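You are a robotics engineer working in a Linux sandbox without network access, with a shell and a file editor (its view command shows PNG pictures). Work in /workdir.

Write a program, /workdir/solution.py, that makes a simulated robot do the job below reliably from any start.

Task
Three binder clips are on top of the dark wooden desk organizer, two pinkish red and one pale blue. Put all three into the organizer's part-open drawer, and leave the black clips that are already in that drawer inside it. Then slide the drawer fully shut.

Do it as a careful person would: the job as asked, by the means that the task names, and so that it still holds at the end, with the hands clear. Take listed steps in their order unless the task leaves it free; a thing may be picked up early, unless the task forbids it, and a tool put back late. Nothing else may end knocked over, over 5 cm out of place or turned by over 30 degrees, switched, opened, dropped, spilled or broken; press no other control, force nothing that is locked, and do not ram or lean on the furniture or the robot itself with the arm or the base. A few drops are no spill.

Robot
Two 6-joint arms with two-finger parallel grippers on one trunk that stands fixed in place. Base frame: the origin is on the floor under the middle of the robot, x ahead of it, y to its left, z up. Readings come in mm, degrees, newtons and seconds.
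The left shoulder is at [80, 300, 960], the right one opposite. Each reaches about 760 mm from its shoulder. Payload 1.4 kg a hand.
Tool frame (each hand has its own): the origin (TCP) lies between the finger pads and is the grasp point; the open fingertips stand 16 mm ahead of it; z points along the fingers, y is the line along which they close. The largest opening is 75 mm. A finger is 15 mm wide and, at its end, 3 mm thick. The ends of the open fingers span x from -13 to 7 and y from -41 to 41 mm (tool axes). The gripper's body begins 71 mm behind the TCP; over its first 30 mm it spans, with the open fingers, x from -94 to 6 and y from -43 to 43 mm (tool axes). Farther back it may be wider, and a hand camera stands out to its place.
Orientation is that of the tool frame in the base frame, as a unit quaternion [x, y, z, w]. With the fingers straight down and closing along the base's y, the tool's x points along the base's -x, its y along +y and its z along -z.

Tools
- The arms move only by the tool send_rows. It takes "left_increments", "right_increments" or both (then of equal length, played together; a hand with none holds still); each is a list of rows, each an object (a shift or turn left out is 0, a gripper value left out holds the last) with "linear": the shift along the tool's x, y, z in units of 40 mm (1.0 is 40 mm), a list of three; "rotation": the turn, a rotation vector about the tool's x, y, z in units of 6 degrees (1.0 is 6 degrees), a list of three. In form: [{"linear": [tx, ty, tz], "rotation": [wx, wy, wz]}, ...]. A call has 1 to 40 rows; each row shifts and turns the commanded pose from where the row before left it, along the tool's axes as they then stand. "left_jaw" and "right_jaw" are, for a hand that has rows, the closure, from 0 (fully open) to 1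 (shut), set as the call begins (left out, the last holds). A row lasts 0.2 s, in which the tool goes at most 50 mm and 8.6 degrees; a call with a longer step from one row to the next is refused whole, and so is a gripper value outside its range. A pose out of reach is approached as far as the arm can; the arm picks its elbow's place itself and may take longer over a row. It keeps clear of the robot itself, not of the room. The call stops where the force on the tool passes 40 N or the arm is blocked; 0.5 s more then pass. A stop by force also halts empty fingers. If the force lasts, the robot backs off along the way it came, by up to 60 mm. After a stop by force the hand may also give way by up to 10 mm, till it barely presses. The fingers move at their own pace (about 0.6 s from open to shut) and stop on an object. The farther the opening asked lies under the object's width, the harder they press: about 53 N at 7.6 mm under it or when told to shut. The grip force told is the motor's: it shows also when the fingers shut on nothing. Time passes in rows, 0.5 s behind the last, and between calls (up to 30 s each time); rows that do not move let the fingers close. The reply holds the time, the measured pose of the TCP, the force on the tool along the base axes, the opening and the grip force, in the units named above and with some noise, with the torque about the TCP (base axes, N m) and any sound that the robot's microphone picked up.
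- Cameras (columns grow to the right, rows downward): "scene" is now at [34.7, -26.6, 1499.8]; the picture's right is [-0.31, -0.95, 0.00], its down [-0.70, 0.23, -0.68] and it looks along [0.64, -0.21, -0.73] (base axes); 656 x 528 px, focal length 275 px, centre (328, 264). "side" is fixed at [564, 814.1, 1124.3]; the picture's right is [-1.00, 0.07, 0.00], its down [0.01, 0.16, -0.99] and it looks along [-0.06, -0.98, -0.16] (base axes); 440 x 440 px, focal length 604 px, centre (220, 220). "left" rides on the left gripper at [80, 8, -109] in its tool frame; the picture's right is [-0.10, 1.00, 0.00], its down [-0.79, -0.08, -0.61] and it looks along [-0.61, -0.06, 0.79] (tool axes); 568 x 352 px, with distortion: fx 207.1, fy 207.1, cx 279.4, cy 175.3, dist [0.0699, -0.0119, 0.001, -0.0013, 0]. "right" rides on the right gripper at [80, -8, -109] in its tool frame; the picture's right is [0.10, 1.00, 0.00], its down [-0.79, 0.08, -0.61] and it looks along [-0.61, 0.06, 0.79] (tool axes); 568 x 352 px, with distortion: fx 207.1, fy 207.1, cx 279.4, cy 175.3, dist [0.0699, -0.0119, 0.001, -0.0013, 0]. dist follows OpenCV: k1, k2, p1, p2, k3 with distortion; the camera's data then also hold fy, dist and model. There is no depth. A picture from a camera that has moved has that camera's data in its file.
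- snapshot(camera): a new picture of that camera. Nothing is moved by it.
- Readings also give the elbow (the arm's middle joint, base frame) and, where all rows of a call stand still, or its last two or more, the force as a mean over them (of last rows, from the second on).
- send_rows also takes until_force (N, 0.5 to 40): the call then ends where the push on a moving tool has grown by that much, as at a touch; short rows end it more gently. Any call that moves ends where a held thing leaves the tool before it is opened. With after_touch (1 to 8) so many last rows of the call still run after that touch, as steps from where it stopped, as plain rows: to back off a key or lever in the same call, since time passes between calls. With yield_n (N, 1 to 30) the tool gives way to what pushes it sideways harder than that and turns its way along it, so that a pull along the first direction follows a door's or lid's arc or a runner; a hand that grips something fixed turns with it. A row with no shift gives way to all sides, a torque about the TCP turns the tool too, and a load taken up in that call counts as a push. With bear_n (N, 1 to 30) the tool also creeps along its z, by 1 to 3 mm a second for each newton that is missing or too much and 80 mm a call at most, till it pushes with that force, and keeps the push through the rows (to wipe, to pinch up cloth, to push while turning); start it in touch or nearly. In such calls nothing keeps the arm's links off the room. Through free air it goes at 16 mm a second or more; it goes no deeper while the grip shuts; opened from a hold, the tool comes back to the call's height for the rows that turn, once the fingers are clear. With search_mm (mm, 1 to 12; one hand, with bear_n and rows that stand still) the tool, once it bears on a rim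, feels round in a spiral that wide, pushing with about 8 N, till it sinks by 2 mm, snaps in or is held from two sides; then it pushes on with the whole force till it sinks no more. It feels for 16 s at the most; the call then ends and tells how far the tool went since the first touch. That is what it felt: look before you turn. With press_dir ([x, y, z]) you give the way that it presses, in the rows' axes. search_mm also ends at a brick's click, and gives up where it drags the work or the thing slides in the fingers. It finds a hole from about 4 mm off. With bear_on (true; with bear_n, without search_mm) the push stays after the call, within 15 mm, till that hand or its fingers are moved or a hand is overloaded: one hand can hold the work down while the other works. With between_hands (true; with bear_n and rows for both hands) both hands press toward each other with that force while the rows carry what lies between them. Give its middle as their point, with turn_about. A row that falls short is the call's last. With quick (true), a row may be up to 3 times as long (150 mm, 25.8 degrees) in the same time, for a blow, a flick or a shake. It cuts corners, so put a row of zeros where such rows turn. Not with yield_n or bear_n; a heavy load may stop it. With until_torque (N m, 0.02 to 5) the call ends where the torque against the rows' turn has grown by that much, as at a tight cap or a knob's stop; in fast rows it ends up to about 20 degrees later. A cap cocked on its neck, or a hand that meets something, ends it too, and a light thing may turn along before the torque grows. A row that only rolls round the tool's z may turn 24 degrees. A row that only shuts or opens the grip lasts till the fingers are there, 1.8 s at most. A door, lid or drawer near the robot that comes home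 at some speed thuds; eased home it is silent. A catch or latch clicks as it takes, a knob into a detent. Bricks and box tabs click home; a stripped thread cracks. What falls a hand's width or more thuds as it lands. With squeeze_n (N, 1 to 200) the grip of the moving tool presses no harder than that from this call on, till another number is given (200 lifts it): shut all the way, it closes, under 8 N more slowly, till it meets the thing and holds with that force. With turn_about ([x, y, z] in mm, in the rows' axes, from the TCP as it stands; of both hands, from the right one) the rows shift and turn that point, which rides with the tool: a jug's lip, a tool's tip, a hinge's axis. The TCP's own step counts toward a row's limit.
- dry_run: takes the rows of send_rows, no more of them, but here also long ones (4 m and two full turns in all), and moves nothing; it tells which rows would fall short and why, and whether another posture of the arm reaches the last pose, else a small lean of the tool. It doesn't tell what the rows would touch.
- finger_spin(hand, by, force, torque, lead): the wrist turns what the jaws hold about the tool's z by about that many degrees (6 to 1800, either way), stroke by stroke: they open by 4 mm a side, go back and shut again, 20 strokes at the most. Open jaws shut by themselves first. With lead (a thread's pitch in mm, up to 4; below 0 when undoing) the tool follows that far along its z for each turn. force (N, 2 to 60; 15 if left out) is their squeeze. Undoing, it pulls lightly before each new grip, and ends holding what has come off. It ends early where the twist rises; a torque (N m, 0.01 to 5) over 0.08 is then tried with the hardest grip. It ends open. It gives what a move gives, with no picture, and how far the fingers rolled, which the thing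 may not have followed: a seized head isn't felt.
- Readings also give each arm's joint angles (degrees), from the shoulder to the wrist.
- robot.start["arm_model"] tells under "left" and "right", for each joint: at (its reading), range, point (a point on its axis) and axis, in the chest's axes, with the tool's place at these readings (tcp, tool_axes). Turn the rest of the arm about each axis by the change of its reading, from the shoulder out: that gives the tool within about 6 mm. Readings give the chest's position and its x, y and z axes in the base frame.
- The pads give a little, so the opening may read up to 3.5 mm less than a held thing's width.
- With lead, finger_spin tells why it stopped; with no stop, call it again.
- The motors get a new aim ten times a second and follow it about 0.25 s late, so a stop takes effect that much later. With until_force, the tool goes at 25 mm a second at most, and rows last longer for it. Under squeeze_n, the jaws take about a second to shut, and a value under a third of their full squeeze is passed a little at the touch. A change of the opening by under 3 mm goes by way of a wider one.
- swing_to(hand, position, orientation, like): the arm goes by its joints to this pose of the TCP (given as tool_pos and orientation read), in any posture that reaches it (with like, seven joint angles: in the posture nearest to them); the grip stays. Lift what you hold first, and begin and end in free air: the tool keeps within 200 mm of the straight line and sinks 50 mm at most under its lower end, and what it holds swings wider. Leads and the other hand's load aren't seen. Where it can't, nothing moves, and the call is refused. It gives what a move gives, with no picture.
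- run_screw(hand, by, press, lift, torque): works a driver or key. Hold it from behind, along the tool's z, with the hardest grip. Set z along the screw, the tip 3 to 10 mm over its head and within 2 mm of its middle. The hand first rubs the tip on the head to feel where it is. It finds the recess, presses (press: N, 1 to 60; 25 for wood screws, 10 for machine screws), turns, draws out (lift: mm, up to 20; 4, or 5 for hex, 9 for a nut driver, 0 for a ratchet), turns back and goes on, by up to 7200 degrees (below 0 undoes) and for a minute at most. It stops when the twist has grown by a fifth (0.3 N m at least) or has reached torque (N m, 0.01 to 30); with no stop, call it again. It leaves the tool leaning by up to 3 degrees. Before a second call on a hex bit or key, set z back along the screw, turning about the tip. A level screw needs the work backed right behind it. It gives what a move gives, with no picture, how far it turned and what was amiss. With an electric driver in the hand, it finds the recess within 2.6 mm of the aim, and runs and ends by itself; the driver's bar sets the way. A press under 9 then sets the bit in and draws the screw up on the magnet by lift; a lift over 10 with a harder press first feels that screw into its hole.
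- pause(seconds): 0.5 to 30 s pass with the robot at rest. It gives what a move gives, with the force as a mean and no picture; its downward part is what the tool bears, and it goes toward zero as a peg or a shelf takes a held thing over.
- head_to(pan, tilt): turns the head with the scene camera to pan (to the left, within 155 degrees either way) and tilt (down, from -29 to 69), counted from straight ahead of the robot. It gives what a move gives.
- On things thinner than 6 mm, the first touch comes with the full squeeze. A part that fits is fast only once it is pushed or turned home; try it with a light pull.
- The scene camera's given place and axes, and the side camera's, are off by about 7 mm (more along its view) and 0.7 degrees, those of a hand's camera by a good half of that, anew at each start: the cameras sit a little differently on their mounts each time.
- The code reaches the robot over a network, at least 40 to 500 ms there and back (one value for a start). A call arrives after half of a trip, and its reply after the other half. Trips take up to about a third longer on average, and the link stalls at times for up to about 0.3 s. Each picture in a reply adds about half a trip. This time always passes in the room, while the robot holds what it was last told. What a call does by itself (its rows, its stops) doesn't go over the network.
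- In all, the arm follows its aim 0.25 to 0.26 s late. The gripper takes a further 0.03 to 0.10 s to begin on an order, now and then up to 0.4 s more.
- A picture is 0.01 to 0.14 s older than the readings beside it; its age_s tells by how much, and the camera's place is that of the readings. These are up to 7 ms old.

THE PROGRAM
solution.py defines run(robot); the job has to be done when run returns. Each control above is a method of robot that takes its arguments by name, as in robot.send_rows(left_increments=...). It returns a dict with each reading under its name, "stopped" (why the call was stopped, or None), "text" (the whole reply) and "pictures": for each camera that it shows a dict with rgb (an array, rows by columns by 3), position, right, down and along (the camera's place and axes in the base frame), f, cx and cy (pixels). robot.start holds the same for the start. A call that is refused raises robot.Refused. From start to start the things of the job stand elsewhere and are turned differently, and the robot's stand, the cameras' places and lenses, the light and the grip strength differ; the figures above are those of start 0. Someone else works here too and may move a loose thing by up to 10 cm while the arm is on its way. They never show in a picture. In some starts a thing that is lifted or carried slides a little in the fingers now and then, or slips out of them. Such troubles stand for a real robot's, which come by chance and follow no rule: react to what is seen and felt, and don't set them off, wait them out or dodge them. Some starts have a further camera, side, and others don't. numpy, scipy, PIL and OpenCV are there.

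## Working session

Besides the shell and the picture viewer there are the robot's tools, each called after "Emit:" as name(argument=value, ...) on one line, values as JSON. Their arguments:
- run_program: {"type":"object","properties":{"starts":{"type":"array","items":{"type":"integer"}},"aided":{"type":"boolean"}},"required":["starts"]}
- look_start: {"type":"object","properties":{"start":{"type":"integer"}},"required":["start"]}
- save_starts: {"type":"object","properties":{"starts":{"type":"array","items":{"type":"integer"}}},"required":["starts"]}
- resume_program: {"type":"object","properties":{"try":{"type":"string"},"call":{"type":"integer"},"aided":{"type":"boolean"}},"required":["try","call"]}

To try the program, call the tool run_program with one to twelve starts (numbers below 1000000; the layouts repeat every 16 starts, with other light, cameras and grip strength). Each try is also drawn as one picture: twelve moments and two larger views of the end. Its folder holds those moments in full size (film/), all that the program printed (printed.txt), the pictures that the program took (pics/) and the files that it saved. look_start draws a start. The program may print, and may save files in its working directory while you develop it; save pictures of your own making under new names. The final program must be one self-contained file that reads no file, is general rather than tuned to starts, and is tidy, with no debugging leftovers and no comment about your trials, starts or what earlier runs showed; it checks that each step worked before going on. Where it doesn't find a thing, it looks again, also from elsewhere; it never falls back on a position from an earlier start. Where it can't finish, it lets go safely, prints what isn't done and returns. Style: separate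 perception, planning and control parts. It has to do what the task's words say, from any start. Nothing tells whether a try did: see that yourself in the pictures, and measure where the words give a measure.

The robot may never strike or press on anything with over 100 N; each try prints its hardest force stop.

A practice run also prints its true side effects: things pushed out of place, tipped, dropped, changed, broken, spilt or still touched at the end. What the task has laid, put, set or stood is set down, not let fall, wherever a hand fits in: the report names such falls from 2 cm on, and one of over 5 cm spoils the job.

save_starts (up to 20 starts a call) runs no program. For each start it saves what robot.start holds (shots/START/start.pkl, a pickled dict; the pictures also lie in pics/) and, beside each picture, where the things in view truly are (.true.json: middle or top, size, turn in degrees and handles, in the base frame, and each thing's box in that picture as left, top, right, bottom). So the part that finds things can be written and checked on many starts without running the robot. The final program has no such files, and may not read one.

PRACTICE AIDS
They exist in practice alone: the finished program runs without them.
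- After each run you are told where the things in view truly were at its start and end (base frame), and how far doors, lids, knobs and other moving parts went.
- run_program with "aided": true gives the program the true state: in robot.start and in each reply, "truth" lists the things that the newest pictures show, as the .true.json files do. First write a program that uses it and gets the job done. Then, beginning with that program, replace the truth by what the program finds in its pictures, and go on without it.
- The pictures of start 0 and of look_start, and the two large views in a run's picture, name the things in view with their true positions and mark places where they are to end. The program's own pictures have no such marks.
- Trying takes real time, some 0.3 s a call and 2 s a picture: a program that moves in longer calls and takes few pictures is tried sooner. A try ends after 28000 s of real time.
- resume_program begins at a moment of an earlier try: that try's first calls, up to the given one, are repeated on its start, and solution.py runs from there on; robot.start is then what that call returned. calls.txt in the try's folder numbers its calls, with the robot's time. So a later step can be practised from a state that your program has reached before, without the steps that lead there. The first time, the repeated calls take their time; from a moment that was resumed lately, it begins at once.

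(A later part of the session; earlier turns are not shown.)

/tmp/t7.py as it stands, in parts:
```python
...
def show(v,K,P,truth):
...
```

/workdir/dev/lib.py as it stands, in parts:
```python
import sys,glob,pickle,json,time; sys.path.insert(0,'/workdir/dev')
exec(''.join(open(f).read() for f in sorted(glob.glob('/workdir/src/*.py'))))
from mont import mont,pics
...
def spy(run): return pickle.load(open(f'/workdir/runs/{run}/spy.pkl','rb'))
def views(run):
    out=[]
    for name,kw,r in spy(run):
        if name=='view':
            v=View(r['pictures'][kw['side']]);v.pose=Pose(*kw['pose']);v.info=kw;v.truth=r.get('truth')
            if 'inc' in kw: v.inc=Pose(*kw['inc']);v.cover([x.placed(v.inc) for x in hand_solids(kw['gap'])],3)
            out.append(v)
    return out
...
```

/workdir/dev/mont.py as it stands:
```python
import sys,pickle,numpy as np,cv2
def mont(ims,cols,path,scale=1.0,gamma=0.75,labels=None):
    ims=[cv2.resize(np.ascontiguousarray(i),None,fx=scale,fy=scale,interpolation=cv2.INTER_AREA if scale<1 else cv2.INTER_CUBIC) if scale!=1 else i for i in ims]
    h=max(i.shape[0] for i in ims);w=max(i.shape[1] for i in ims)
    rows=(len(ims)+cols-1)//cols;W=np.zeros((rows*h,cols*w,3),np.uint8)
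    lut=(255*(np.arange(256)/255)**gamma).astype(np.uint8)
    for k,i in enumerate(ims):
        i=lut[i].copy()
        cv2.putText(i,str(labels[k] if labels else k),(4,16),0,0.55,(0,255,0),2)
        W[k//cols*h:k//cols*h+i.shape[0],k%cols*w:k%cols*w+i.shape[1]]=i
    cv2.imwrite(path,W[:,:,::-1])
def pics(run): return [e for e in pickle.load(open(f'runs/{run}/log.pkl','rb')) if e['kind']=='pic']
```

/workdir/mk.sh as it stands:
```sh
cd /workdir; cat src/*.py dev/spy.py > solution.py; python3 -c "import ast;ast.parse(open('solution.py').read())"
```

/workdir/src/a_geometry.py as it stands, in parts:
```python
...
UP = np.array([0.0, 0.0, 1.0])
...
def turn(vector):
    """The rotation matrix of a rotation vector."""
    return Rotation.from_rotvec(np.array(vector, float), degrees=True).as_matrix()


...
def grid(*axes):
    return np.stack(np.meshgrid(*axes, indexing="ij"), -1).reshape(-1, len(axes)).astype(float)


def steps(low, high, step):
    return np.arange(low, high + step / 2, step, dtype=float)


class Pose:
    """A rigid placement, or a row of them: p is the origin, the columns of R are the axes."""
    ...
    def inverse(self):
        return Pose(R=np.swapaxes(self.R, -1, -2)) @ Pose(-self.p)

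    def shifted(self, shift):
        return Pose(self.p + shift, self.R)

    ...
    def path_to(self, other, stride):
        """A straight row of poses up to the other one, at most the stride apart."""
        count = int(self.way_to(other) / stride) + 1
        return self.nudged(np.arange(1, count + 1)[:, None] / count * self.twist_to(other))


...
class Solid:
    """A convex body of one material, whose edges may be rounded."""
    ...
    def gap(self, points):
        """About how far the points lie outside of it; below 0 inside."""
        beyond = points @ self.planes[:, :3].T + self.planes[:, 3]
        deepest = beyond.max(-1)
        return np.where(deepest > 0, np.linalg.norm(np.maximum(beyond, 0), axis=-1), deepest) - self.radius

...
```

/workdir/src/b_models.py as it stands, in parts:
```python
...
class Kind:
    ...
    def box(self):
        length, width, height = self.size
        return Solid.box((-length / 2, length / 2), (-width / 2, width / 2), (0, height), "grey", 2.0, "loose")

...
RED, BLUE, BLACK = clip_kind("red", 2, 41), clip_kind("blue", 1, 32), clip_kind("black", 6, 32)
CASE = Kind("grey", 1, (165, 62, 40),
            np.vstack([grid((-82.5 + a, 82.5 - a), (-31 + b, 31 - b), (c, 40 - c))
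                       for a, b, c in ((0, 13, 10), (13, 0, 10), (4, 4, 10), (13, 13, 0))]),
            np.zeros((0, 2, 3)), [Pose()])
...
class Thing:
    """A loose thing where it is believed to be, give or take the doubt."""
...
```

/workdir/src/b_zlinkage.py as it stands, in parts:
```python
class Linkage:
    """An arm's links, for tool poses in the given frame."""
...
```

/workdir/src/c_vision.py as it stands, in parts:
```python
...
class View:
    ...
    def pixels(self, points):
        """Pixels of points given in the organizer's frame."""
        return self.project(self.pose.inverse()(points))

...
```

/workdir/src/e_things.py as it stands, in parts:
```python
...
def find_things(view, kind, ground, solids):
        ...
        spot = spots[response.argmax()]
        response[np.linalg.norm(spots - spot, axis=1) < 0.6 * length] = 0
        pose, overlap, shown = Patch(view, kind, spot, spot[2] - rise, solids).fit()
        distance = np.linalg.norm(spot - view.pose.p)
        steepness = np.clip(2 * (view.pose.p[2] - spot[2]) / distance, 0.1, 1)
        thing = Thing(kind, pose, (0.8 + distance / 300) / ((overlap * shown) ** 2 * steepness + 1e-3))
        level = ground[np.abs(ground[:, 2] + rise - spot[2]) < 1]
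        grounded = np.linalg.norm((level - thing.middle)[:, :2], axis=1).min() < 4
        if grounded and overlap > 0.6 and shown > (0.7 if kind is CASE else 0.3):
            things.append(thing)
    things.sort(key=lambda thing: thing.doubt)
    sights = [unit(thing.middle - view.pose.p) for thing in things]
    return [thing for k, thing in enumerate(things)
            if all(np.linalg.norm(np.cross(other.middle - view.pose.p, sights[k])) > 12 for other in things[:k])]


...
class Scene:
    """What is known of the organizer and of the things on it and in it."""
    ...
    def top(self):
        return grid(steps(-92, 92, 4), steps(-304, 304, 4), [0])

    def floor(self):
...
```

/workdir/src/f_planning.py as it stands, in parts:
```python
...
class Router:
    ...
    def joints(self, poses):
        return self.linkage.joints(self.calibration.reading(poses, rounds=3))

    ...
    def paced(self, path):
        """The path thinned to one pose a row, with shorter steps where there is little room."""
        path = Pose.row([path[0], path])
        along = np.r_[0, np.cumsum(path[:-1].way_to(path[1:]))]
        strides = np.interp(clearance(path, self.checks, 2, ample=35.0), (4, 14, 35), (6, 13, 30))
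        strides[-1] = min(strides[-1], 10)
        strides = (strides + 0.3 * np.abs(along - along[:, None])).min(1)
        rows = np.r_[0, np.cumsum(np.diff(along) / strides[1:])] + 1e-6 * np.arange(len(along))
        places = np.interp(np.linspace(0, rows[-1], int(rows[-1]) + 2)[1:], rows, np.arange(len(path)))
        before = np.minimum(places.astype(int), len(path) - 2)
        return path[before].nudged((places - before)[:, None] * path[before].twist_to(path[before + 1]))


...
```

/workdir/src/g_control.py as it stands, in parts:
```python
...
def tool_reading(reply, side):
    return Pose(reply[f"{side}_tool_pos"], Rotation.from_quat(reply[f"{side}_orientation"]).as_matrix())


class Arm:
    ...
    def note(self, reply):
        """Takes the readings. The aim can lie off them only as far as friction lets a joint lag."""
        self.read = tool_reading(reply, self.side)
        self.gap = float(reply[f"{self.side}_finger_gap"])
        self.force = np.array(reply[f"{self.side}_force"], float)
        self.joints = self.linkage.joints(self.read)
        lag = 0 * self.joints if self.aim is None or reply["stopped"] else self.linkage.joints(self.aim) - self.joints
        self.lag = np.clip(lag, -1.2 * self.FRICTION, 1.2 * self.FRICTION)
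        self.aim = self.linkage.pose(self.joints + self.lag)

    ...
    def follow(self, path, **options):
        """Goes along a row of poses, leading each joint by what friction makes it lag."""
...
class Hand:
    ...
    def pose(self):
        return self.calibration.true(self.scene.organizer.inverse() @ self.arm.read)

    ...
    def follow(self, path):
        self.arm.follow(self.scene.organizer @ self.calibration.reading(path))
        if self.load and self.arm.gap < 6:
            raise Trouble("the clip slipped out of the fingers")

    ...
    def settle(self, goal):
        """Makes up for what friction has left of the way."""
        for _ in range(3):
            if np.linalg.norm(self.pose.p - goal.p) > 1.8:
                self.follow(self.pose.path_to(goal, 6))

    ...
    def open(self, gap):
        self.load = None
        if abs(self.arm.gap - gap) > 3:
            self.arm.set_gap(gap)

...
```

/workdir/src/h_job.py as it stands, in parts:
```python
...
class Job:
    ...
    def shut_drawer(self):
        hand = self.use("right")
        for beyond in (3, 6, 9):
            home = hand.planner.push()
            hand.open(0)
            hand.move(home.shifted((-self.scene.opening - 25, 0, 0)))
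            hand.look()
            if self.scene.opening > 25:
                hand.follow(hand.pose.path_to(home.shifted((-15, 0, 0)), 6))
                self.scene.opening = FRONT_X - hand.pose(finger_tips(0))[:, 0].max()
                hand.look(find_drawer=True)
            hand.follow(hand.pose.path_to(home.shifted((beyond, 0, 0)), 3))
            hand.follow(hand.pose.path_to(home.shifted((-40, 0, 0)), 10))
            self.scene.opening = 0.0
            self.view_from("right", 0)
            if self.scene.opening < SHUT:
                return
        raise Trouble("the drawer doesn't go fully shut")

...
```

View /workdir/runs/010_start0/film.png

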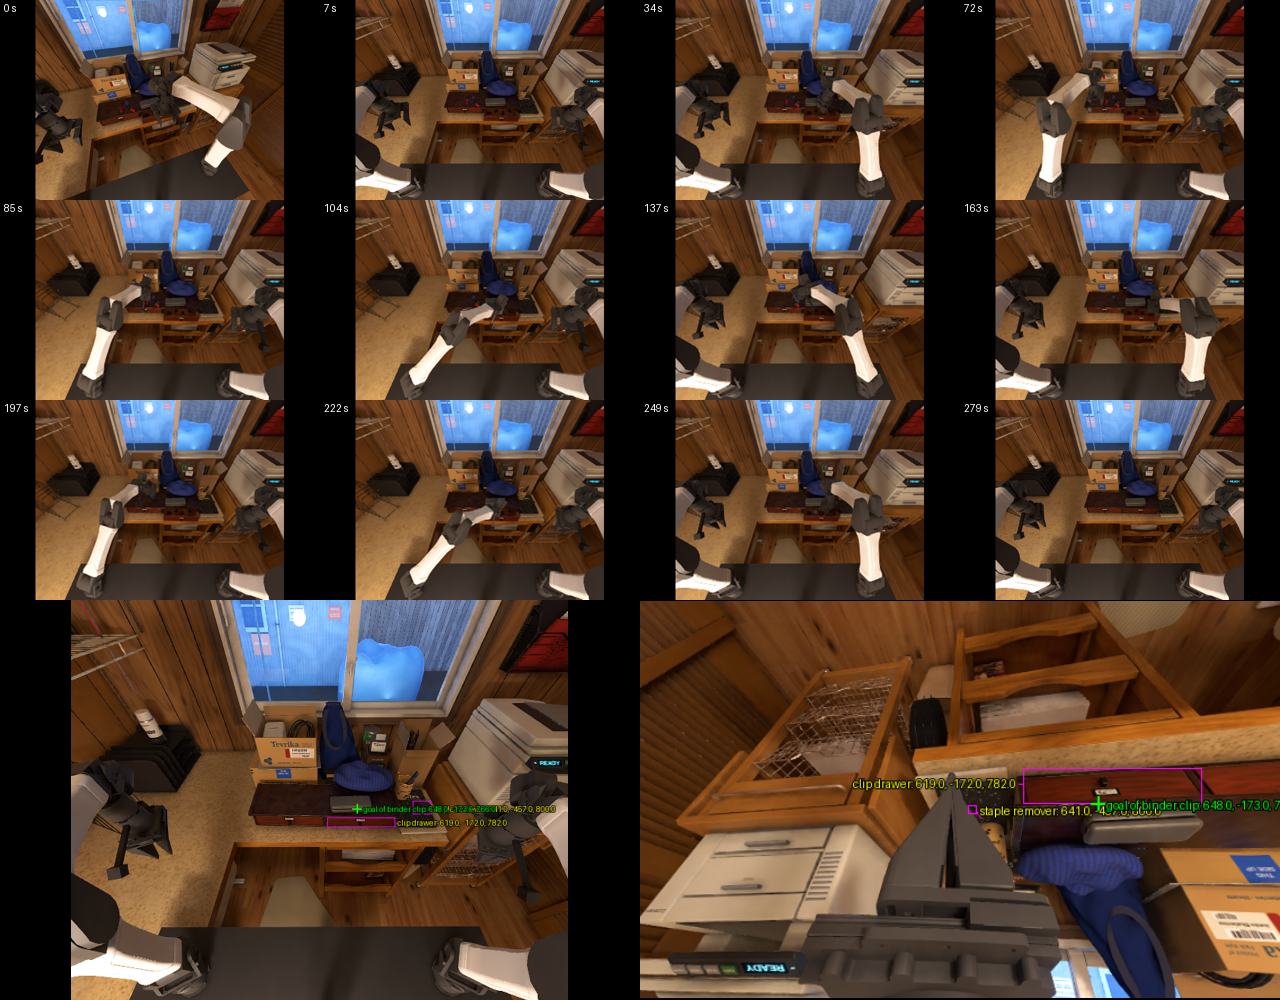

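```bash
cd /workdir; cat runs/010_start0/trace.txt | cut -c1-330
```

```text
scene [658.3 -24.8 819.5] op 81 gre[ -44 -107    0] y91 d5.3, red[-43 131   0] y2 d4.9, red[-71  42   0] y59 d6.4, blu[16 82  0] y133 d5.4 hat [(array([  21., -313.,    5.]), array([165., -47.,  80.]))]
   go 11 [-236.6 -150.4  149. ] h0 t20 err [-1.6 -0.4 -1. ] gap 75.0 F [-4. -2. -2.]
V0 right [-234.7 -148.4  133.3] h4 t24 sup 0.76/290 op 79.8 corr [  1.9   2.  -15.8] | gre[ -47 -106    0] y89 d4.1, bla[ -71 -240  -74] y28 d2.7, bla[ -71 -120  -74] y132 d2.8, bla[-91 -60 -74] y91 d3.0, bla[ -93 -180  -74] y169 d4.5, red[-70  43   0] y50 d2.5, red[-43 131   0] y-0 d3.1, blu[13 89  0] y45 d5.5
   go 11 [-149.5 -169.9   71.2] h59 t15 err [0.5 0.1 1.2] gap 75.0 F [-7. -0. -1.]
V1 right [-151.3 -169.5   70.5] h60 t15 sup 0.56/179 op 79.7 corr [-1.8  0.4 -0.6] | bla[ -94 -181  -74] y172 d2.4, bla[-92 -60 -74] y91 d2.6, bla[ -71 -121  -74] y131 d2.7, bla[ -71 -240  -74] y28 d2.7, red[-70  43   0] y50 d2.5
   go 15 [-368.2 -392.7  170. ] h-17 t15 err [-0.1  0.3  0.3] gap 75.0 F [ 5. -2.  4.]
   go 14 [-171.3  170.2  160. ] h-1 t20 err [-1.3  0.2  0. ] gap 75.2 F [-6.  2. -3.]
V2 left [-173.   173.9  133.6] h4 t17 sup 0.65/236 op 79.7 corr [ -1.7   3.7 -26.4] | gre[ -47 -104    0] y93 d3.2, bla[ -94 -181  -74] y172 d2.4, bla[ -71 -121  -74] y131 d2.7, bla[ -71 -240  -74] y28 d2.7, bla[-92 -60 -74] y91 d2.6, red[-42 131   0] y1 d2.5, red[-70  42   0] y46 d2.7
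SCENE gre[ -47 -104    0] y93 d3.2, red[-42 131   0] y1 d2.5, red[-70  42   0] y46 d2.7, blu[13 89  0] y45 d5.5, bla[ -71 -240  -74] y28 d2.7, bla[ -71 -121  -74] y131 d2.7, bla[-92 -60 -74] y91 d2.6, bla[ -94 -181  -74] y172 d2.4
PLAN left red[-42 131   0] y1 d2.5 (1, 19.0, 32, 10, 0.8) [-50.8 130.9  38.1] h1 t38 0.9 -> [-120.9  -92.3  -26.6] h-15 t45 6.3 14s
  open 50 -> 49.6 [-170.2  172.5  134.4] h4 t18
   go 6 [-49.2 130.7 101.1] h1 t38 err [ 1.6 -0.2  3. ] gap 49.6 F [-11.   5.  -3.]
V3 left [-49.3 130.8 100.5] h0 t38 sup 0.71/73 op 79.7 corr [-0.   0.1 -0.7] | red[-43 130   0] y-0 d1.8, red[-71  40   0] y51 d1.9, blu[15 80  0] y132 d1.9
  open 50 -> 49.6 [-49.3 130.8 100.5] h0 t38
   go 3 [-51.2 129.5  52.2] h-0 t37 err [ 0.1 -0.2 -8.4] gap 49.6 F [-6.  4. -1.]
V4 left [-49.1 129.8  50.6] h-0 t37 sup 0.37/153 op 79.7 corr [ 2.2  0.2 -1.6] | 
   go 2 [-50.2 130.2  35.2] h0 t37 err [ 1.1  0.5 -2.9] gap 49.6 F [-0.  1. -2.]
   go 1 [-50.1 130.   39.6] h-0 t38 err [1.2 0.3 1.5] gap 49.6 F [10. -4.  1.]
   go 1 [-50.8 130.   38.2] h0 t38 err [0.5 0.3 0.1] gap 49.6 F [-8.  4. -1.]
  GRIP gap 17.5 [-50.8 129.3  38.7] h-0 t38
  setting [-120.4  -92.4  -26.1] h-15 t45 clear 4.3 fall 8.0
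   go 22 [-142.1  -85.6   50.4] h-15 t45 err [-0.   1.   1.5] gap 17.5 F [-2.  2.  0.]
V5 left [-138.4  -85.7   48. ] h-14 t44 sup 0.65/241 op 80.3 corr [ 3.7 -0.1 -2.4] | gre[-32 -50   0] y7 d14.8, bla[ -71 -120  -74] y130 d2.6, bla[ -71 -240  -74] y28 d2.7, bla[-92 -60 -74] y91 d2.6, bla[ -94 -181  -74] y172 d2.4, red[-71  40   0] y51 d1.9, blu[15 80  0] y132 d1.9, blu[-59 -57  40] y88 d15.4
  setting [-117.1 -130.4  -25.6] h-24 t50 clear 3.4 fall 8.0
   go 14 [-128. -126.    8.] h-24 t51 err [ 1.4 -1.1  3.5] gap 17.5 F [-5.  5.  2.]
V6 left [-127.5 -127.6    7.8] h-24 t50 sup 0.55/276 op 80.4 corr [ 0.5 -1.6 -0.2] | 
   go 5 [-115.3 -130.7  -23.9] h-24 t50 err [ 1.8 -0.3  1.7] gap 17.5 F [-6.  6.  0.]
   go 1 [-117.1 -132.1  -24.5] h-24 t50 err [-0.  -1.8  1.1] gap 17.5 F [-4.  5.  1.]
   go 1 [-117.  -130.6  -25.6] h-24 t50 err [ 0.1 -0.3 -0. ] gap 17.5 F [-6.  7.  1.]
  open 30 -> 29.5 [-116.9 -130.7  -25.4] h-24 t50
   go 8 [-168.9 -107.2   61.5] h-24 t50 err [ 1.4 -0.5 -3.1] gap 29.5 F [ 8. -9. -1.]
V7 left [-166.9 -104.    59.8] h-24 t50 sup 0.66/214 op 80.7 corr [ 2.   3.2 -1.7] | red[-71  40   0] y51 d1.9, blu[15 80  0] y132 d1.9
SCENE gre[-32 -50   0] y7 d14.8, red[-71  40   0] y51 d1.9, blu[15 80  0] y132 d1.9, bla[ -71 -240  -74] y28 d2.7, bla[ -71 -120  -74] y130 d2.6, bla[-92 -60 -74] y91 d2.6, bla[ -94 -181  -74] y172 d2.4, blu[-59 -57  40] y88 d15.4, red[-102 -137  -74] y-24 d5.0
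PLAN right red[-71  40   0] y51 d1.9 (1, 19.0, 30, 5, 0.0) [-76.1  35.1  30.2] h41 t45 1.0 -> [-120.8 -224.7  -36.5] h-3 t35 2.6 11s
   go 22 [-375.5  428.9  184.2] h21 t8 err [-3.1 -0.5  3.5] gap 29.5 F [ 0.  0. -2.]
  open 50 -> 50.1 [-370.1 -393.1  169.9] h-17 t14
   go 23 [-77.8  34.   92.1] h41 t45 err [-1.7 -1.2  1.9] gap 50.1 F [-7. -5. -2.]
V8 right [-76.8  30.6  87.2] h40 t45 sup 0.73/146 op 80.7 corr [ 1.  -3.3 -4.9] | gre[ -51 -104    0] y87 d5.0, red[-71  43   0] y51 d1.7, blu[15 83  0] y136 d2.2
  open 50 -> 50.1 [-76.8  30.6  87.2] h40 t45
   go 3 [-74.1  39.4  53. ] h41 t46 err [1.6 0.8 0.3] gap 50.1 F [-1. -1.  1.]
V9 right [-74.1  38.5  52.8] h41 t46 sup 0.76/154 op 80.7 corr [ 0.  -0.8 -0.3] | 
   go 2 [-74.5  39.2  30.6] h41 t46 err [1.2 0.6 0.4] gap 50.1 F [-2. -2.  2.]
  GRIP gap 17.4 [-75.2  39.3  25.7] h41 t45
  setting [-120.6 -224.7  -41.1] h-3 t35 clear 5.9 fall 3.0
   go 26 [-132.5 -223.6   29.6] h-3 t34 err [-0.7  0.5 -4.2] gap 17.4 F [0. 0. 2.]
V10 right [-133.1 -222.5   30.2] h-3 t34 sup 0.56/220 op 80.6 corr [-0.6  1.2  0.5] | gre[ -50 -106    0] y95 d3.9, bla[ -72 -240  -74] y30 d2.2, bla[ -71 -120  -74] y131 d2.5, bla[-92 -60 -74] y91 d2.6, bla[ -94 -181  -74] y172 d2.4, red[-102 -137  -74] y-24 d5.0, blu[ -43 -129   40] y126 d12.6
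  setting [-120.6 -224.7  -41.1] h-3 t35 clear 5.9 fall 3.0
   go 5 [-122.1 -225.8  -15.5] h-3 t35 err [-1.5 -1.1 -4.3] gap 17.4 F [-1.  0.  3.]
V11 right [-122.4 -225.9  -15.3] h-3 t34 sup 0.54/333 op 80.6 corr [-0.2 -0.1  0.1] | 
   go 4 [-121.9 -223.9  -45.4] h-3 t34 err [-1.3  0.8 -4.2] gap 17.4 F [0. 1. 2.]
   go 1 [-121.2 -226.1  -45. ] h-3 t35 err [-0.6 -1.3 -3.9] gap 17.4 F [-0.  1. -2.]
   go 1 [-121.4 -224.5  -44. ] h-3 t35 err [-0.8  0.2 -2.9] gap 17.4 F [ 2.  1. -2.]
   go 1 [-121.5 -225.6  -43.1] h-4 t35 err [-0.9 -0.9 -2. ] gap 17.4 F [ 0. -0. -3.]
  open 29 -> 29.5 [-121.4 -225.6  -43. ] h-4 t35
   go 8 [-134.9 -225.9   47.7] h-4 t35 err [ 0.  -1.   0.8] gap 29.5 F [-0. -1. -2.]
V12 right [-134.8 -227.6   47.8] h-4 t35 sup 0.54/198 op 80.6 corr [ 0.1 -1.7  0.1] | red[-102 -137  -74] y-24 d5.0, blu[ -56 -150   51]LYING y-98 d10.9, blu[15 83  0] y136 d2.2
SCENE gre[ -50 -106    0] y95 d3.9, blu[15 83  0] y136 d2.2, bla[ -72 -240  -74] y30 d2.2, bla[ -71 -120  -74] y131 d2.5, bla[-92 -60 -74] y91 d2.6, bla[ -94 -181  -74] y172 d2.4, red[-102 -137  -74] y-24 d5.0, blu[ -43 -129   40] y126 d12.6, red[-120 -226  -74] y-3 d5.0, blu[ -56 -150   51]LYING y-98 d10.9
PLAN left blu[15 83  0] y136 d2.2 (1, 19.0, 32, 10, 0.8) [ 7.6 89.9 35.7] h-44 t53 1.8 -> [-120.7  -94.   -24.2] h-6 t50 7.0 8s
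   go 13 [-372.5 -390.   173.5] h-16 t15 err [-1.9  2.4  1.6] gap 29.5 F [-1.  2. -2.]
  open 50 -> 49.2 [-375.5  429.2  186.3] h19 t8
   go 21 [  6.5  90.8 102.3] h-44 t53 err [-1.2  0.9  6.6] gap 49.2 F [-10.   2.  -1.]
V13 left [  5.8  91.1 100.3] h-44 t53 sup 0.65/52 op 80.6 corr [-0.6  0.3 -2. ] | gre[ -43 -107    0] y94 d3.4, red[-102 -137  -74] y-24 d5.0, blu[16 80  0] y133 d2.3
  open 50 -> 49.2 [  5.8  91.1 100.3] h-44 t53
   go 3 [ 9.7 86.1 57.5] h-42 t52 err [ 0.8 -0.5 -0.7] gap 49.2 F [-2.  0.  1.]
V14 left [10.6 85.9 56.3] h-42 t52 sup 0.54/63 op 80.6 corr [ 1.  -0.2 -1.1] | 
   go 2 [ 5.1 87.5 26. ] h-42 t52 err [-3.7  0.9 -9.7] gap 49.2 F [-5.  2.  1.]
   go 2 [ 8.5 87.2 35.2] h-42 t52 err [-0.4  0.5 -0.5] gap 49.2 F [-4.  1. -1.]
  GRIP gap 17.4 [ 9.8 86.9 36.1] h-42 t53
  setting [-120.1  -94.1  -23.8] h-6 t50 clear 7.0 fall 13.0
   go 23 [-144.   -92.3   50.2] h-7 t50 err [-1.5 -0.5 -1. ] gap 17.4 F [-7. 10. -2.]
V15 left [-141.6  -91.1   51.7] h-6 t50 sup 0.65/220 op 80.7 corr [2.4 1.2 1.4] | gre[   0 -183    0] y157 d11.0, bla[-25 -20 -58]LYING y-92 d4.0, bla[ -72 -240  -74] y30 d2.2, blu[ -57 -172   40] y76 d29.2
  setting [-120.1  -94.1  -23.8] h-6 t50 clear 7.0 fall 13.0
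   go 4 [-127.5  -92.7    6.1] h-6 t50 err [ 1.5  0.5 -0.1] gap 17.4 F [-3.  3. -0.]
V16 left [-128.6  -95.9    6.1] h-6 t50 sup 0.54/298 op 80.4 corr [-1.1 -3.2  0. ] | 
   go 3 [-120.8  -92.4  -26.4] h-5 t50 err [-0.7  1.7 -2.6] gap 17.4 F [-4.  4.  2.]
   go 1 [-118.4  -93.9  -24.5] h-6 t50 err [ 1.7  0.2 -0.7] gap 17.4 F [-6.  6. -1.]
   go 1 [-121.   -95.7  -25.9] h-6 t50 err [-0.9 -1.6 -2.1] gap 17.4 F [-1.  2. -2.]
   go 1 [-119.9  -93.3  -25.6] h-6 t50 err [ 0.2  0.8 -1.8] gap 17.4 F [ 1. -1. -2.]
  open 29 -> 29.5 [-119.9  -93.5  -25.6] h-6 t50
   go 7 [-144.7  -92.3   66.6] h-6 t50 err [ 2.1 -1.6  2.2] gap 29.5 F [-1.  2. -1.]
V17 left [-143.8  -90.1   66.2] h-6 t50 sup 0.63/195 op 80.7 corr [ 0.9  2.2 -0.4] | blu[ -54 -161   40] y100 d17.5
   go 22 [-371.9  425.7  180.9] h13 t8 err [-0.2 -1.7  0.4] gap 29.5 F [ 2. -0. -2.]
   go 15 [-149.9 -170.7   72.7] h59 t15 err [ 0.1 -0.7  2.7] gap 29.5 F [-1. -0.  1.]
V18 right [-150.2 -171.6   74.1] h59 t15 sup 0.55/164 op 80.2 corr [-0.3 -1.   1.4] | bla[ -94 -181  -74] y171 d2.5, bla[-93 -60 -74] y89 d2.9, bla[-123  -97  -74] y166 d3.1, bla[ -71 -120  -74] y131 d2.5, bla[ -78 -242  -58]LYING y152 d3.5, red[ -98 -142  -74] y158 d2.4
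   go 21 [-166.6 -160.7   58.7] h-51 t15 err [-3.1 -0.7 -1.3] gap 29.5 F [5. 1. 0.]
V19 right [-168.1 -162.4   58.4] h-53 t15 sup 0.77/197 op 79.9 corr [-1.5 -1.7 -0.3] | gre[ -51 -106    0] y93 d2.8, bla[-91 -60 -74] y94 d2.4, bla[ -70 -121  -74] y132 d2.4, bla[ -93 -179  -74] y-4 d2.6, bla[-123  -97  -74] y166 d3.1, bla[ -78 -242  -58]LYING y152 d3.5
  open 0 -> 0.0 [-169.1 -162.4   59. ] h-54 t15
   go 15 [-212.9 -179.4  -51.6] h-0 t60 err [-1.1 -1.4 -1.5] gap 0.0 F [ 2.  2. -1.]
V20 right [-212.4 -177.7  -50.5] h0 t60 sup 0.89/227 op 80.1 corr [0.5 1.7 1.1] | 
   go 16 [-124.2 -177.7  -50.5] h-0 t60 err [-2.4  0.3 -0.4] gap 0.0 F [-4. -0.  3.]
V21 right [-127.9 -176.6  -50. ] h-0 t59 sup 0.90/259 op 23.2 corr [-3.7  1.1  0.4] | 
SOUND .0]] head pan, tilt: [0.0, 47.9] heard: thud
   go 9 [-107.5 -177.   -51.6] h-0 t59 err [-3.7  1.  -1.5] gap 0.0 F [-4.  1.  3.]
   go 4 [-144.  -179.7  -50.7] h0 t60 err [ 2.9 -1.7 -0.6] gap 0.0 F [ 3.  0. -2.]
   go 13 [-237.1 -150.5  150.1] h-0 t20 err [-2.1 -0.5  0.1] gap 0.0 F [ 0. -0. -2.]
V22 right [-236.9 -151.3  149.8] h-0 t21 sup 0.88/266 op 0.1 corr [ 0.2 -0.8 -0.3] | blu[  71 -226   16]LYING y-119 d3.7
   go 12 [-369.7 -390.9  176.1] h-15 t16 err [0.3 2.1 3.9] gap 0.0 F [ 3. -1.  3.]
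```

```bash
cd /workdir; cat >> dev/lib.py <<'E'
KIND=dict(red=RED,blue=BLUE,black=BLACK,grey=CASE)
def vscene(v):
    i=v.info;sc=Scene(Pose(*i['org']),i['op']);sc.things=[Thing(KIND[c],Pose(p,R),d) for c,p,R,d in i['things']];return sc
def drawv(v,sc=1.5,marks=True,things=True):
    im=cv2.resize(v.rgb.astype(np.uint8),None,fx=sc,fy=sc,interpolation=cv2.INTER_CUBIC);P=lambda a:tuple(((a+.5)*sc*4-2).astype(int))
    if marks:
        for a,o in zip(*v.info['marks']): cv2.circle(im,P(a),4,(0,255,0) if o else (255,0,255),-1,cv2.LINE_AA,2)
    T=vscene(v).things if things else []
    if v.info['load'] and things: c,p,R=v.info['load'];T.append(Thing(KIND[c],Pose(*v.info['tool'])@Pose(p,R)))
    for t in T:
        if v.pose.inverse()(t.middle)[2]<30: continue
        so=Solid(t.kind.corners,'x');segs=list(so.corners[so.edges[:,:2]])+list(t.kind.wires)
        if t.kind is CASE: b=Solid.box((-82,82),(-31,31),(0,40),'x');segs=list(b.corners[b.edges[:,:2]])
        for s in segs:
            a,b=v.pixels(t.pose(s));cv2.line(im,P(a),P(b),dict(red=(255,255,0),blue=(0,255,255),black=(255,255,255),grey=(255,128,0))[t.kind.colour],1,cv2.LINE_AA,2)
    return im
E
cat > dev/show.py <<'E'
import sys; sys.path.insert(0,'/workdir/dev')
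from lib import *
# show.py run i j k ... [raw] [nomarks]
a=[x for x in sys.argv[2:] if x.isdigit()];V=views(sys.argv[1]);raw='raw' in sys.argv
sc=1.4 if len(a)<=4 else 1.0
mont([drawv(V[int(k)],sc,marks=not raw and 'nomarks' not in sys.argv,things=not raw)[::-1,::-1] for k in a],2 if len(a)<=4 else 3,'/workdir/v/a.png',labels=a)
E
python3 dev/show.py 010_start0 18 19 22 12 raw
```

```text
(no output)
```

View /workdir/v/a.png

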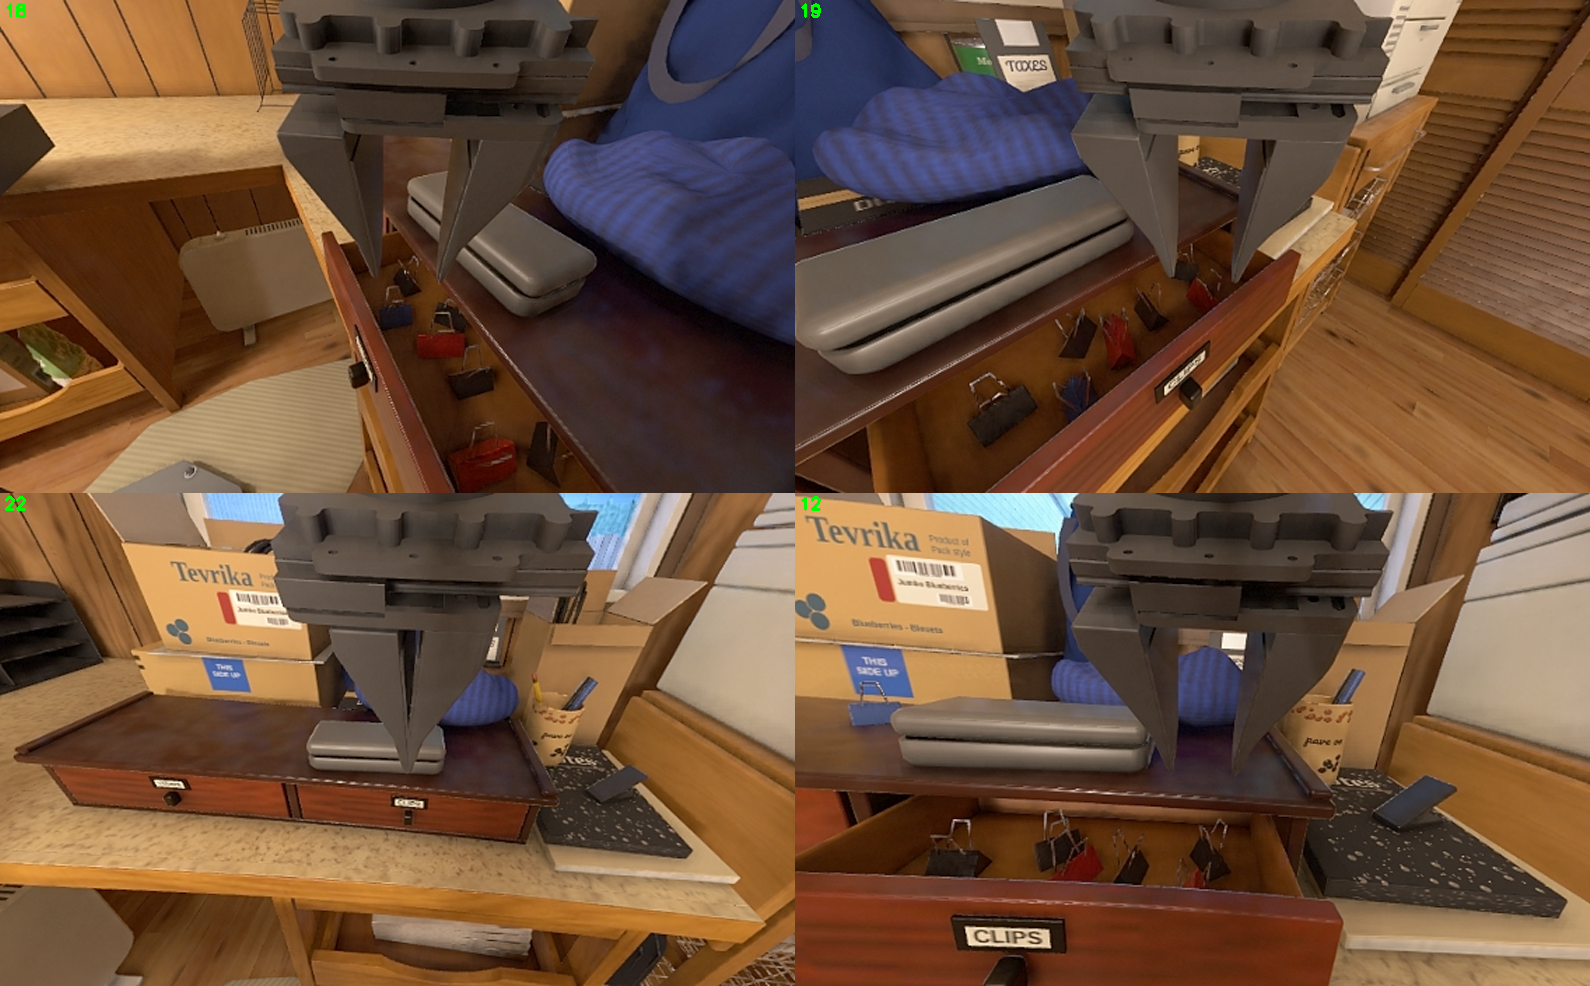

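```bash
cd /workdir; cat > dev/lag.py <<'E'
import sys; sys.path.insert(0,'/workdir/dev')
from lib import *
def lags(run):
    L=spy(run);st=L[0][2];out={}
    for h in ('left','right'):
        lk=Linkage(st,h,Pose());aim=tool_reading(st,h);rows=[];q=lk.joints(aim);qa=q
        for name,kw,r in L[1:]:
            if name!='send_rows' or h+'_increments' not in kw or not isinstance(r,dict): continue
            A=[qa]
            for x in kw[h+'_increments']:
                aim=aim@Pose(np.array(x['linear'])*40,turn(np.array(x['rotation'])*6));A.append(lk.joints(aim))
            if r['stopped']: aim=tool_reading(r,h)
            qn=lk.joints(tool_reading(r,h));qa=lk.joints(aim)
            rows.append((np.array(A),q,qn,kw.get(h+'_jaw')));q=qn
        out[h]=rows
    return out
if __name__=='__main__':
  for h,rows in lags(sys.argv[1]).items():
    print(h)
    for A,q,qn,jaw in rows:
        if jaw is None: print('n%2d'%(len(A)-1),'last',A[-1]-A[-2],'moved',(qn-q).round(1),'lag',A[-1]-qn)
E
python3 dev/lag.py 010_start0 | cut -c1-190
```

```text
left
n 1 last [-0.  0. -0.  0. -0. -0.] moved [ 0.1 -0.1  0.1 -0.1  0.   0.1] lag [-0.06  0.11 -0.12  0.13 -0.   -0.06]
n 5 last [ 5.06  0.2   0.52 -2.32  0.53  0.99] moved [ 25.7  -4.5   6.8 -11.5   0.5   5.7] lag [ 0.41 -0.5   0.43 -0.22  0.47  0.35]
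n14 last [-1.17  0.87 -0.9  -0.2  -0.18 -0.6 ] moved [-45.8  34.1 -34.7  -8.3  -6.8 -24. ] lag [-0.21  0.86 -0.93 -0.14 -0.51 -0.13]
n 6 last [-0.19  1.39 -1.11 -2.02 -0.54  0.28] moved [ -2.   14.9 -12.3 -21.7  -6.    2.9] lag [-0.13  0.78 -0.45 -0.33 -0.33  0.32]
n 3 last [-0.    1.11  1.87 -1.99  0.02  0.02] moved [-0.1  0.5  9.8 -9.6  0.4  0.4] lag [-0.11 -0.13 -0.6   0.17 -0.03  0.26]
n 2 last [-0.05 -0.38  2.14 -2.03 -0.08 -0.17] moved [-0.1  0.2  3.3 -3.5 -0.3 -0.2] lag [-0.16 -1.25  0.87 -1.2  -0.37 -0.33]
n 1 last [-0.05 -0.97  1.32 -0.89  0.48 -0.16] moved [ 0.  -1.3  1.8 -1.6  0.1  0. ] lag [-0.23 -0.9   0.35 -0.45  0.   -0.5 ]
n 1 last [-0.06  1.3  -0.77  0.77 -0.33 -0.17] moved [-0.1  0.1  0.1  0.  -0.3 -0.5] lag [-0.23  0.3  -0.51  0.28 -0.07 -0.18]
n22 last [ 0.16  1.11  0.16 -1.32  0.1   0.13] moved [-24.4   3.4  -6.2  -1.7  -8.3  -5.4] lag [ 0.21  0.53  0.25 -0.92  0.05  0.22]
n14 last [ 0.1   1.27 -0.97 -0.31  0.08  0.08] moved [ -1.5   5.5   2.9 -16.5   3.7   6.7] lag [ 0.28  1.   -0.83 -0.28  0.23  0.39]
n 5 last [ 0.12  1.57 -1.85  0.27  0.09  0.09] moved [ 0.6  6.  -4.3 -1.9  0.6  0.6] lag [ 0.19  1.11 -0.95  0.32  0.2   0.18]
n 1 last [-0.42 -0.12  0.66  0.23 -0.28 -0.59] moved [-0.2  0.   0.   0.1  0.  -0.1] lag [-0.05  0.97 -0.3   0.45 -0.12 -0.27]
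n 1 last [ 0.4  -0.28  0.17  0.13 -0.25 -0.07] moved [ 0.1  0.   0.1  0.1 -0.1 -0.1] lag [ 0.28  0.67 -0.21  0.47 -0.23 -0.27]
n 8 last [-0.24 -1.74  1.04  0.77 -0.17 -0.17] moved [ -2.2 -20.5  17.8   3.5  -1.8  -1.8] lag [-0.22 -0.85  0.39  0.53 -0.38 -0.2 ]
n22 last [ 2.   -0.29 -0.32  1.45  0.29  1.06] moved [ 76.  -43.5  21.5  62.7  18.6  21.3] lag [ 0.39 -0.45 -0.48  0.3   0.42  0.31]
n21 last [-0.76  0.97 -0.84 -0.86  0.38  0.24] moved [-43.7  54.8 -48.  -48.7  21.5  13.1] lag [-0.24  1.02 -0.74 -0.18  0.42  0.55]
n 3 last [-0.07  0.32  1.66 -2.03 -0.18 -0.14] moved [-0.9  2.   6.  -8.2 -2.5 -1.3] lag [-0.2   0.42  1.09 -0.95 -0.2  -0.5 ]
n 2 last [-0.07  1.7   1.13 -1.68 -0.01 -0.02] moved [-0.   0.4  5.9 -5.7 -0.3 -0.9] lag [-0.19  0.64 -0.12 -0.5  -0.08 -0.12]
n 2 last [ 0.17 -0.15 -0.54  0.2   0.06  0.19] moved [ 0.2 -0.3 -1.1  0.5  0.4  0.4] lag [-0.01 -0.28 -0.07 -0.37  0.01  0.12]
n23 last [-1.54  1.53 -3.09  2.64 -2.58 -2.67] moved [-31.5  -5.2   2.7  11.  -49.8 -46.6] lag [-0.24  1.11 -0.82  0.27 -0.75 -0.13]
n 4 last [ 0.18  1.17 -0.47 -1.01  0.23  0.16] moved [ 0.8  6.  -0.6 -5.7 -0.2  0.6] lag [ 0.1   0.81 -0.2  -0.81 -0.1   0.42]
n 3 last [ 0.21  1.11  0.   -1.3   0.15  0.26] moved [ 0.7  3.9 -0.  -4.   0.2  0.7] lag [ 0.26  0.82 -0.18 -1.21  0.25  0.56]
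n 1 last [ 0.02 -1.2   0.31 -0.56  0.33  0.13] moved [ 0.1 -0.1  0.1 -0.9  0.1  0.3] lag [ 0.2  -0.32  0.04 -0.85  0.47  0.37]
n 1 last [-0.42 -0.26  0.16  0.64  0.22 -0.59] moved [-0.2 -0.   0.2  0.1  0.4 -0.1] lag [-0.01 -0.57  0.04 -0.31  0.34 -0.16]
n 1 last [ 0.4  -0.24 -0.2   0.3  -0.52 -0.14] moved [ 0.2 -0.2  0.3 -0.1 -0.  -0. ] lag [ 0.16 -0.61 -0.49  0.11 -0.17 -0.28]
n 7 last [-0.2  -0.98 -0.45  1.53 -0.13 -0.16] moved [ -1.7 -11.4  -0.   11.7  -0.8  -1.5] lag [-0.28 -1.15  0.46 -0.19 -0.47 -0.19]
n22 last [ 2.05 -0.4  -0.13  1.35  0.51  1.41] moved [ 76.  -50.6  36.7  48.1  31.9  35.5] lag [ 0.5   0.02 -0.47  0.51  0.34  0.6 ]
right
n 1 last [ 0. -0.  0. -0.  0.  0.] moved [-0.  0. -0.  0. -0. -0.] lag [ 0.02 -0.01  0.01 -0.    0.    0.02]
n 9 last [-6.01  1.02 -0.49 -1.7  -0.84 -3.69] moved [-51.1 -14.7  20.4 -14.9  -1.  -30.6] lag [-0.02  0.09 -0.1  -0.13 -0.3  -0.43]
n11 last [ 1.52  0.72 -0.47 -0.55  0.27  0.83] moved [ 45.   21.2 -13.7 -16.4   7.7  24.4] lag [ 0.3   0.63 -0.57 -0.35  0.46  0.45]
n11 last [-0.3   1.18 -1.26  0.57 -0.72 -2.44] moved [ -7.3  29.  -31.1  14.2 -17.3 -59.4] lag [-0.26  0.45 -0.12 -0.05 -0.36 -0.28]
n15 last [-1.05 -1.42  1.26  0.06  0.26  0.97] moved [-37.7 -51.1  45.    2.1   9.3  34.9] lag [-0.21 -0.38  0.17  0.37  0.21  0.26]
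n23 last [ 0.85  0.97 -0.9  -0.55 -0.11  0.02] moved [ 53.   59.8 -55.7 -33.8  -6.6   1.6] lag [ 0.23  0.82 -0.36 -0.89 -0.11  0.16]
n 3 last [ 0.02  0.18  1.62 -1.81 -0.01  0.  ] moved [ 0.4  1.4  5.7 -7.9 -0.5  0.2] lag [ 0.25  0.99 -0.26  0.08 -0.22  0.17]
n 2 last [ 0.    0.41  1.64 -2.05  0.14  0.03] moved [ 0.1  0.6  4.  -4.8 -0.  -0.2] lag [ 0.27  1.29 -0.75  0.62  0.14 -0.13]
n26 last [-0.04  1.1   0.81 -1.92 -0.2  -0.23] moved [-21.1 -26.6  40.3  -2.6  14.8  17.5] lag [-0.19  0.34  0.47 -0.4   0.14  0.12]
n 5 last [-0.09  1.13  0.19 -1.43  0.01  0.02] moved [-0.5  6.4  1.2 -7.7  0.2  0.2] lag [-0.17  0.59  0.27 -0.24  0.12  0.23]
n 4 last [-0.    0.62  0.27 -0.89 -0.01 -0.02] moved [ 0.2  3.7  1.6 -5.3 -0.1 -0. ] lag [ 0.1   0.39  0.69 -0.64 -0.03  0.23]
n 1 last [-0.4  -1.17  0.29 -0.29  0.19  0.04] moved [-0.3 -0.2  0.6 -0.9 -0.1 -0. ] lag [-0.   -0.55  0.42 -0.07  0.25  0.32]
n 1 last [ 0.4  -0.42 -0.72  0.66  0.3   0.06] moved [ 0.2 -0.1 -0.1  0.2  0.1  0.2] lag [ 0.2  -0.84 -0.25  0.39  0.45  0.21]
n 1 last [-0.22 -0.29 -0.22  0.37  0.02 -0.59] moved [-0.  -0.1 -0.1  0.2  0.3 -0.1] lag [-0.01 -1.02 -0.41  0.52  0.15 -0.29]
n 8 last [ 0.04 -0.95 -0.73  1.69  0.01  0.03] moved [  0.2 -11.8  -3.9  15.6   0.1   0.1] lag [ 0.38 -0.8  -0.59  0.63  0.5   0.5 ]
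n13 last [-1.16 -1.2   0.22  1.7  -0.31 -0.71] moved [-31.7 -33.7   6.3  47.1  -8.2 -19.1] lag [-0.28 -0.32 -0.01  0.32 -0.23 -0.35]
n15 last [ 0.94  1.3  -1.14 -0.07 -0.24 -0.89] moved [ 37.3  51.2 -45.4  -2.3  -9.5 -35.4] lag [ 0.33  0.56 -0.25 -0.27 -0.09 -0.04]
n21 last [ 0.02 -0.03  0.1   0.02  0.44  2.07] moved [  1.2  -1.8   6.2   1.   23.7 109.5] lag [ 0.31 -0.39 -0.38  0.48  0.42  0.53]
n15 last [-0.06  0.77  1.45 -3.98 -0.29 -1.96] moved [   6.1  -13.5   82.3 -121.     5.7  -53. ] lag [-0.    0.34  0.34 -0.53 -0.07 -0.26]
n16 last [-0.25  0.65 -1.44  0.73 -0.21 -0.15] moved [ -4.8   9.1 -21.3  11.5  -4.   -2.8] lag [-0.3   0.63 -0.49 -0.37 -0.39 -0.44]
n 9 last [-0.12  0.33 -0.64  0.22 -0.1  -0.07] moved [-0.9  2.6 -5.3  2.6 -0.8 -0.6] lag [-0.55  0.9  -0.81 -0.57 -0.57 -0.47]
n 4 last [ 0.46 -1.13  2.66 -1.63  0.37  0.27] moved [ 1.1 -4.2 10.2 -6.7  0.8  0.8] lag [ 0.33 -0.74  0.5  -0.68  0.52  0.34]
n13 last [ 0.11 -0.43 -1.45  3.06 -0.25  0.32] moved [  3.6 -18.3 -48.4 106.6  -8.   10.6] lag [ 0.28 -0.18 -1.11  0.69 -0.25  0.48]
n12 last [-1.89 -1.04  0.95  0.32 -0.36 -1.27] moved [-43.9 -25.5  21.8   7.4  -8.5 -29.2] lag [-0.37 -0.19  0.19  0.54 -0.37 -0.34]
```

```bash
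cd /workdir; python3 - <<'E'
def sub(p,a,b):
    p='/workdir/src/'+p;s=open(p).read();assert a in s,a;open(p,'w').write(s.replace(a,b))
sub('f_planning.py','''        strides[-1] = min(strides[-1], 10)
        strides = (strides + 0.3 * np.abs(along - along[:, None])).min(1)
        rows = np.r_[0, np.cumsum(np.diff(along) / strides[1:])] + 1e-6 * np.arange(len(along))
        places = np.interp(np.linspace(0, rows[-1], int(rows[-1]) + 2)[1:], rows, np.arange(len(path)))
''','''        strides = (strides + 0.3 * np.abs(along - along[:, None])).min(1)
        stops = [along[-1]]
        while stops[-1] > 0:
            stops.append(stops[-1] - min(np.interp(stops[-1], along, strides), 1 + 0.45 * (along[-1] - stops[-1])))
        places = np.interp(stops[-2::-1] or stops, along, np.arange(len(path)))
''')
sub('f_planning.py','with shorter steps where there is little room."""','with shorter steps where there is little room and at its end."""')
sub('g_control.py','np.clip(lag, -1.2 * self.FRICTION, 1.2 * self.FRICTION)','np.clip(lag, -2.5 * self.FRICTION, 2.5 * self.FRICTION)')
sub('g_control.py','self.follow(self.pose.path_to(goal, 6))','self.follow(self.pose.path_to(goal, 1.2))')
sub('h_job.py','home.shifted((beyond, 0, 0)), 3))','home.shifted((beyond, 0, 0)), 1))')
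sub('h_job.py','''home.shifted((-15, 0, 0)), 6))''','''home.shifted((-12, 0, 0)), 4))''')
sub('e_things.py','if grounded and overlap > 0.6 and shown > (0.7 if kind is CASE else 0.3):','if grounded and overlap > 0.6 and thing.doubt < (7 if kind is CASE else 11):')
sub('e_things.py','''        return grid(steps(-92, 92, 4), steps(-304, 304, 4), [0])
''','''        points = grid(steps(-92, 92, 4), steps(-304, 304, 4), [0])
        for hat in self.hat:
            points = points[hat.gap(points + 10 * UP) > 0]
        return points
''')
E
sh mk.sh
```

```text
(no output)
```

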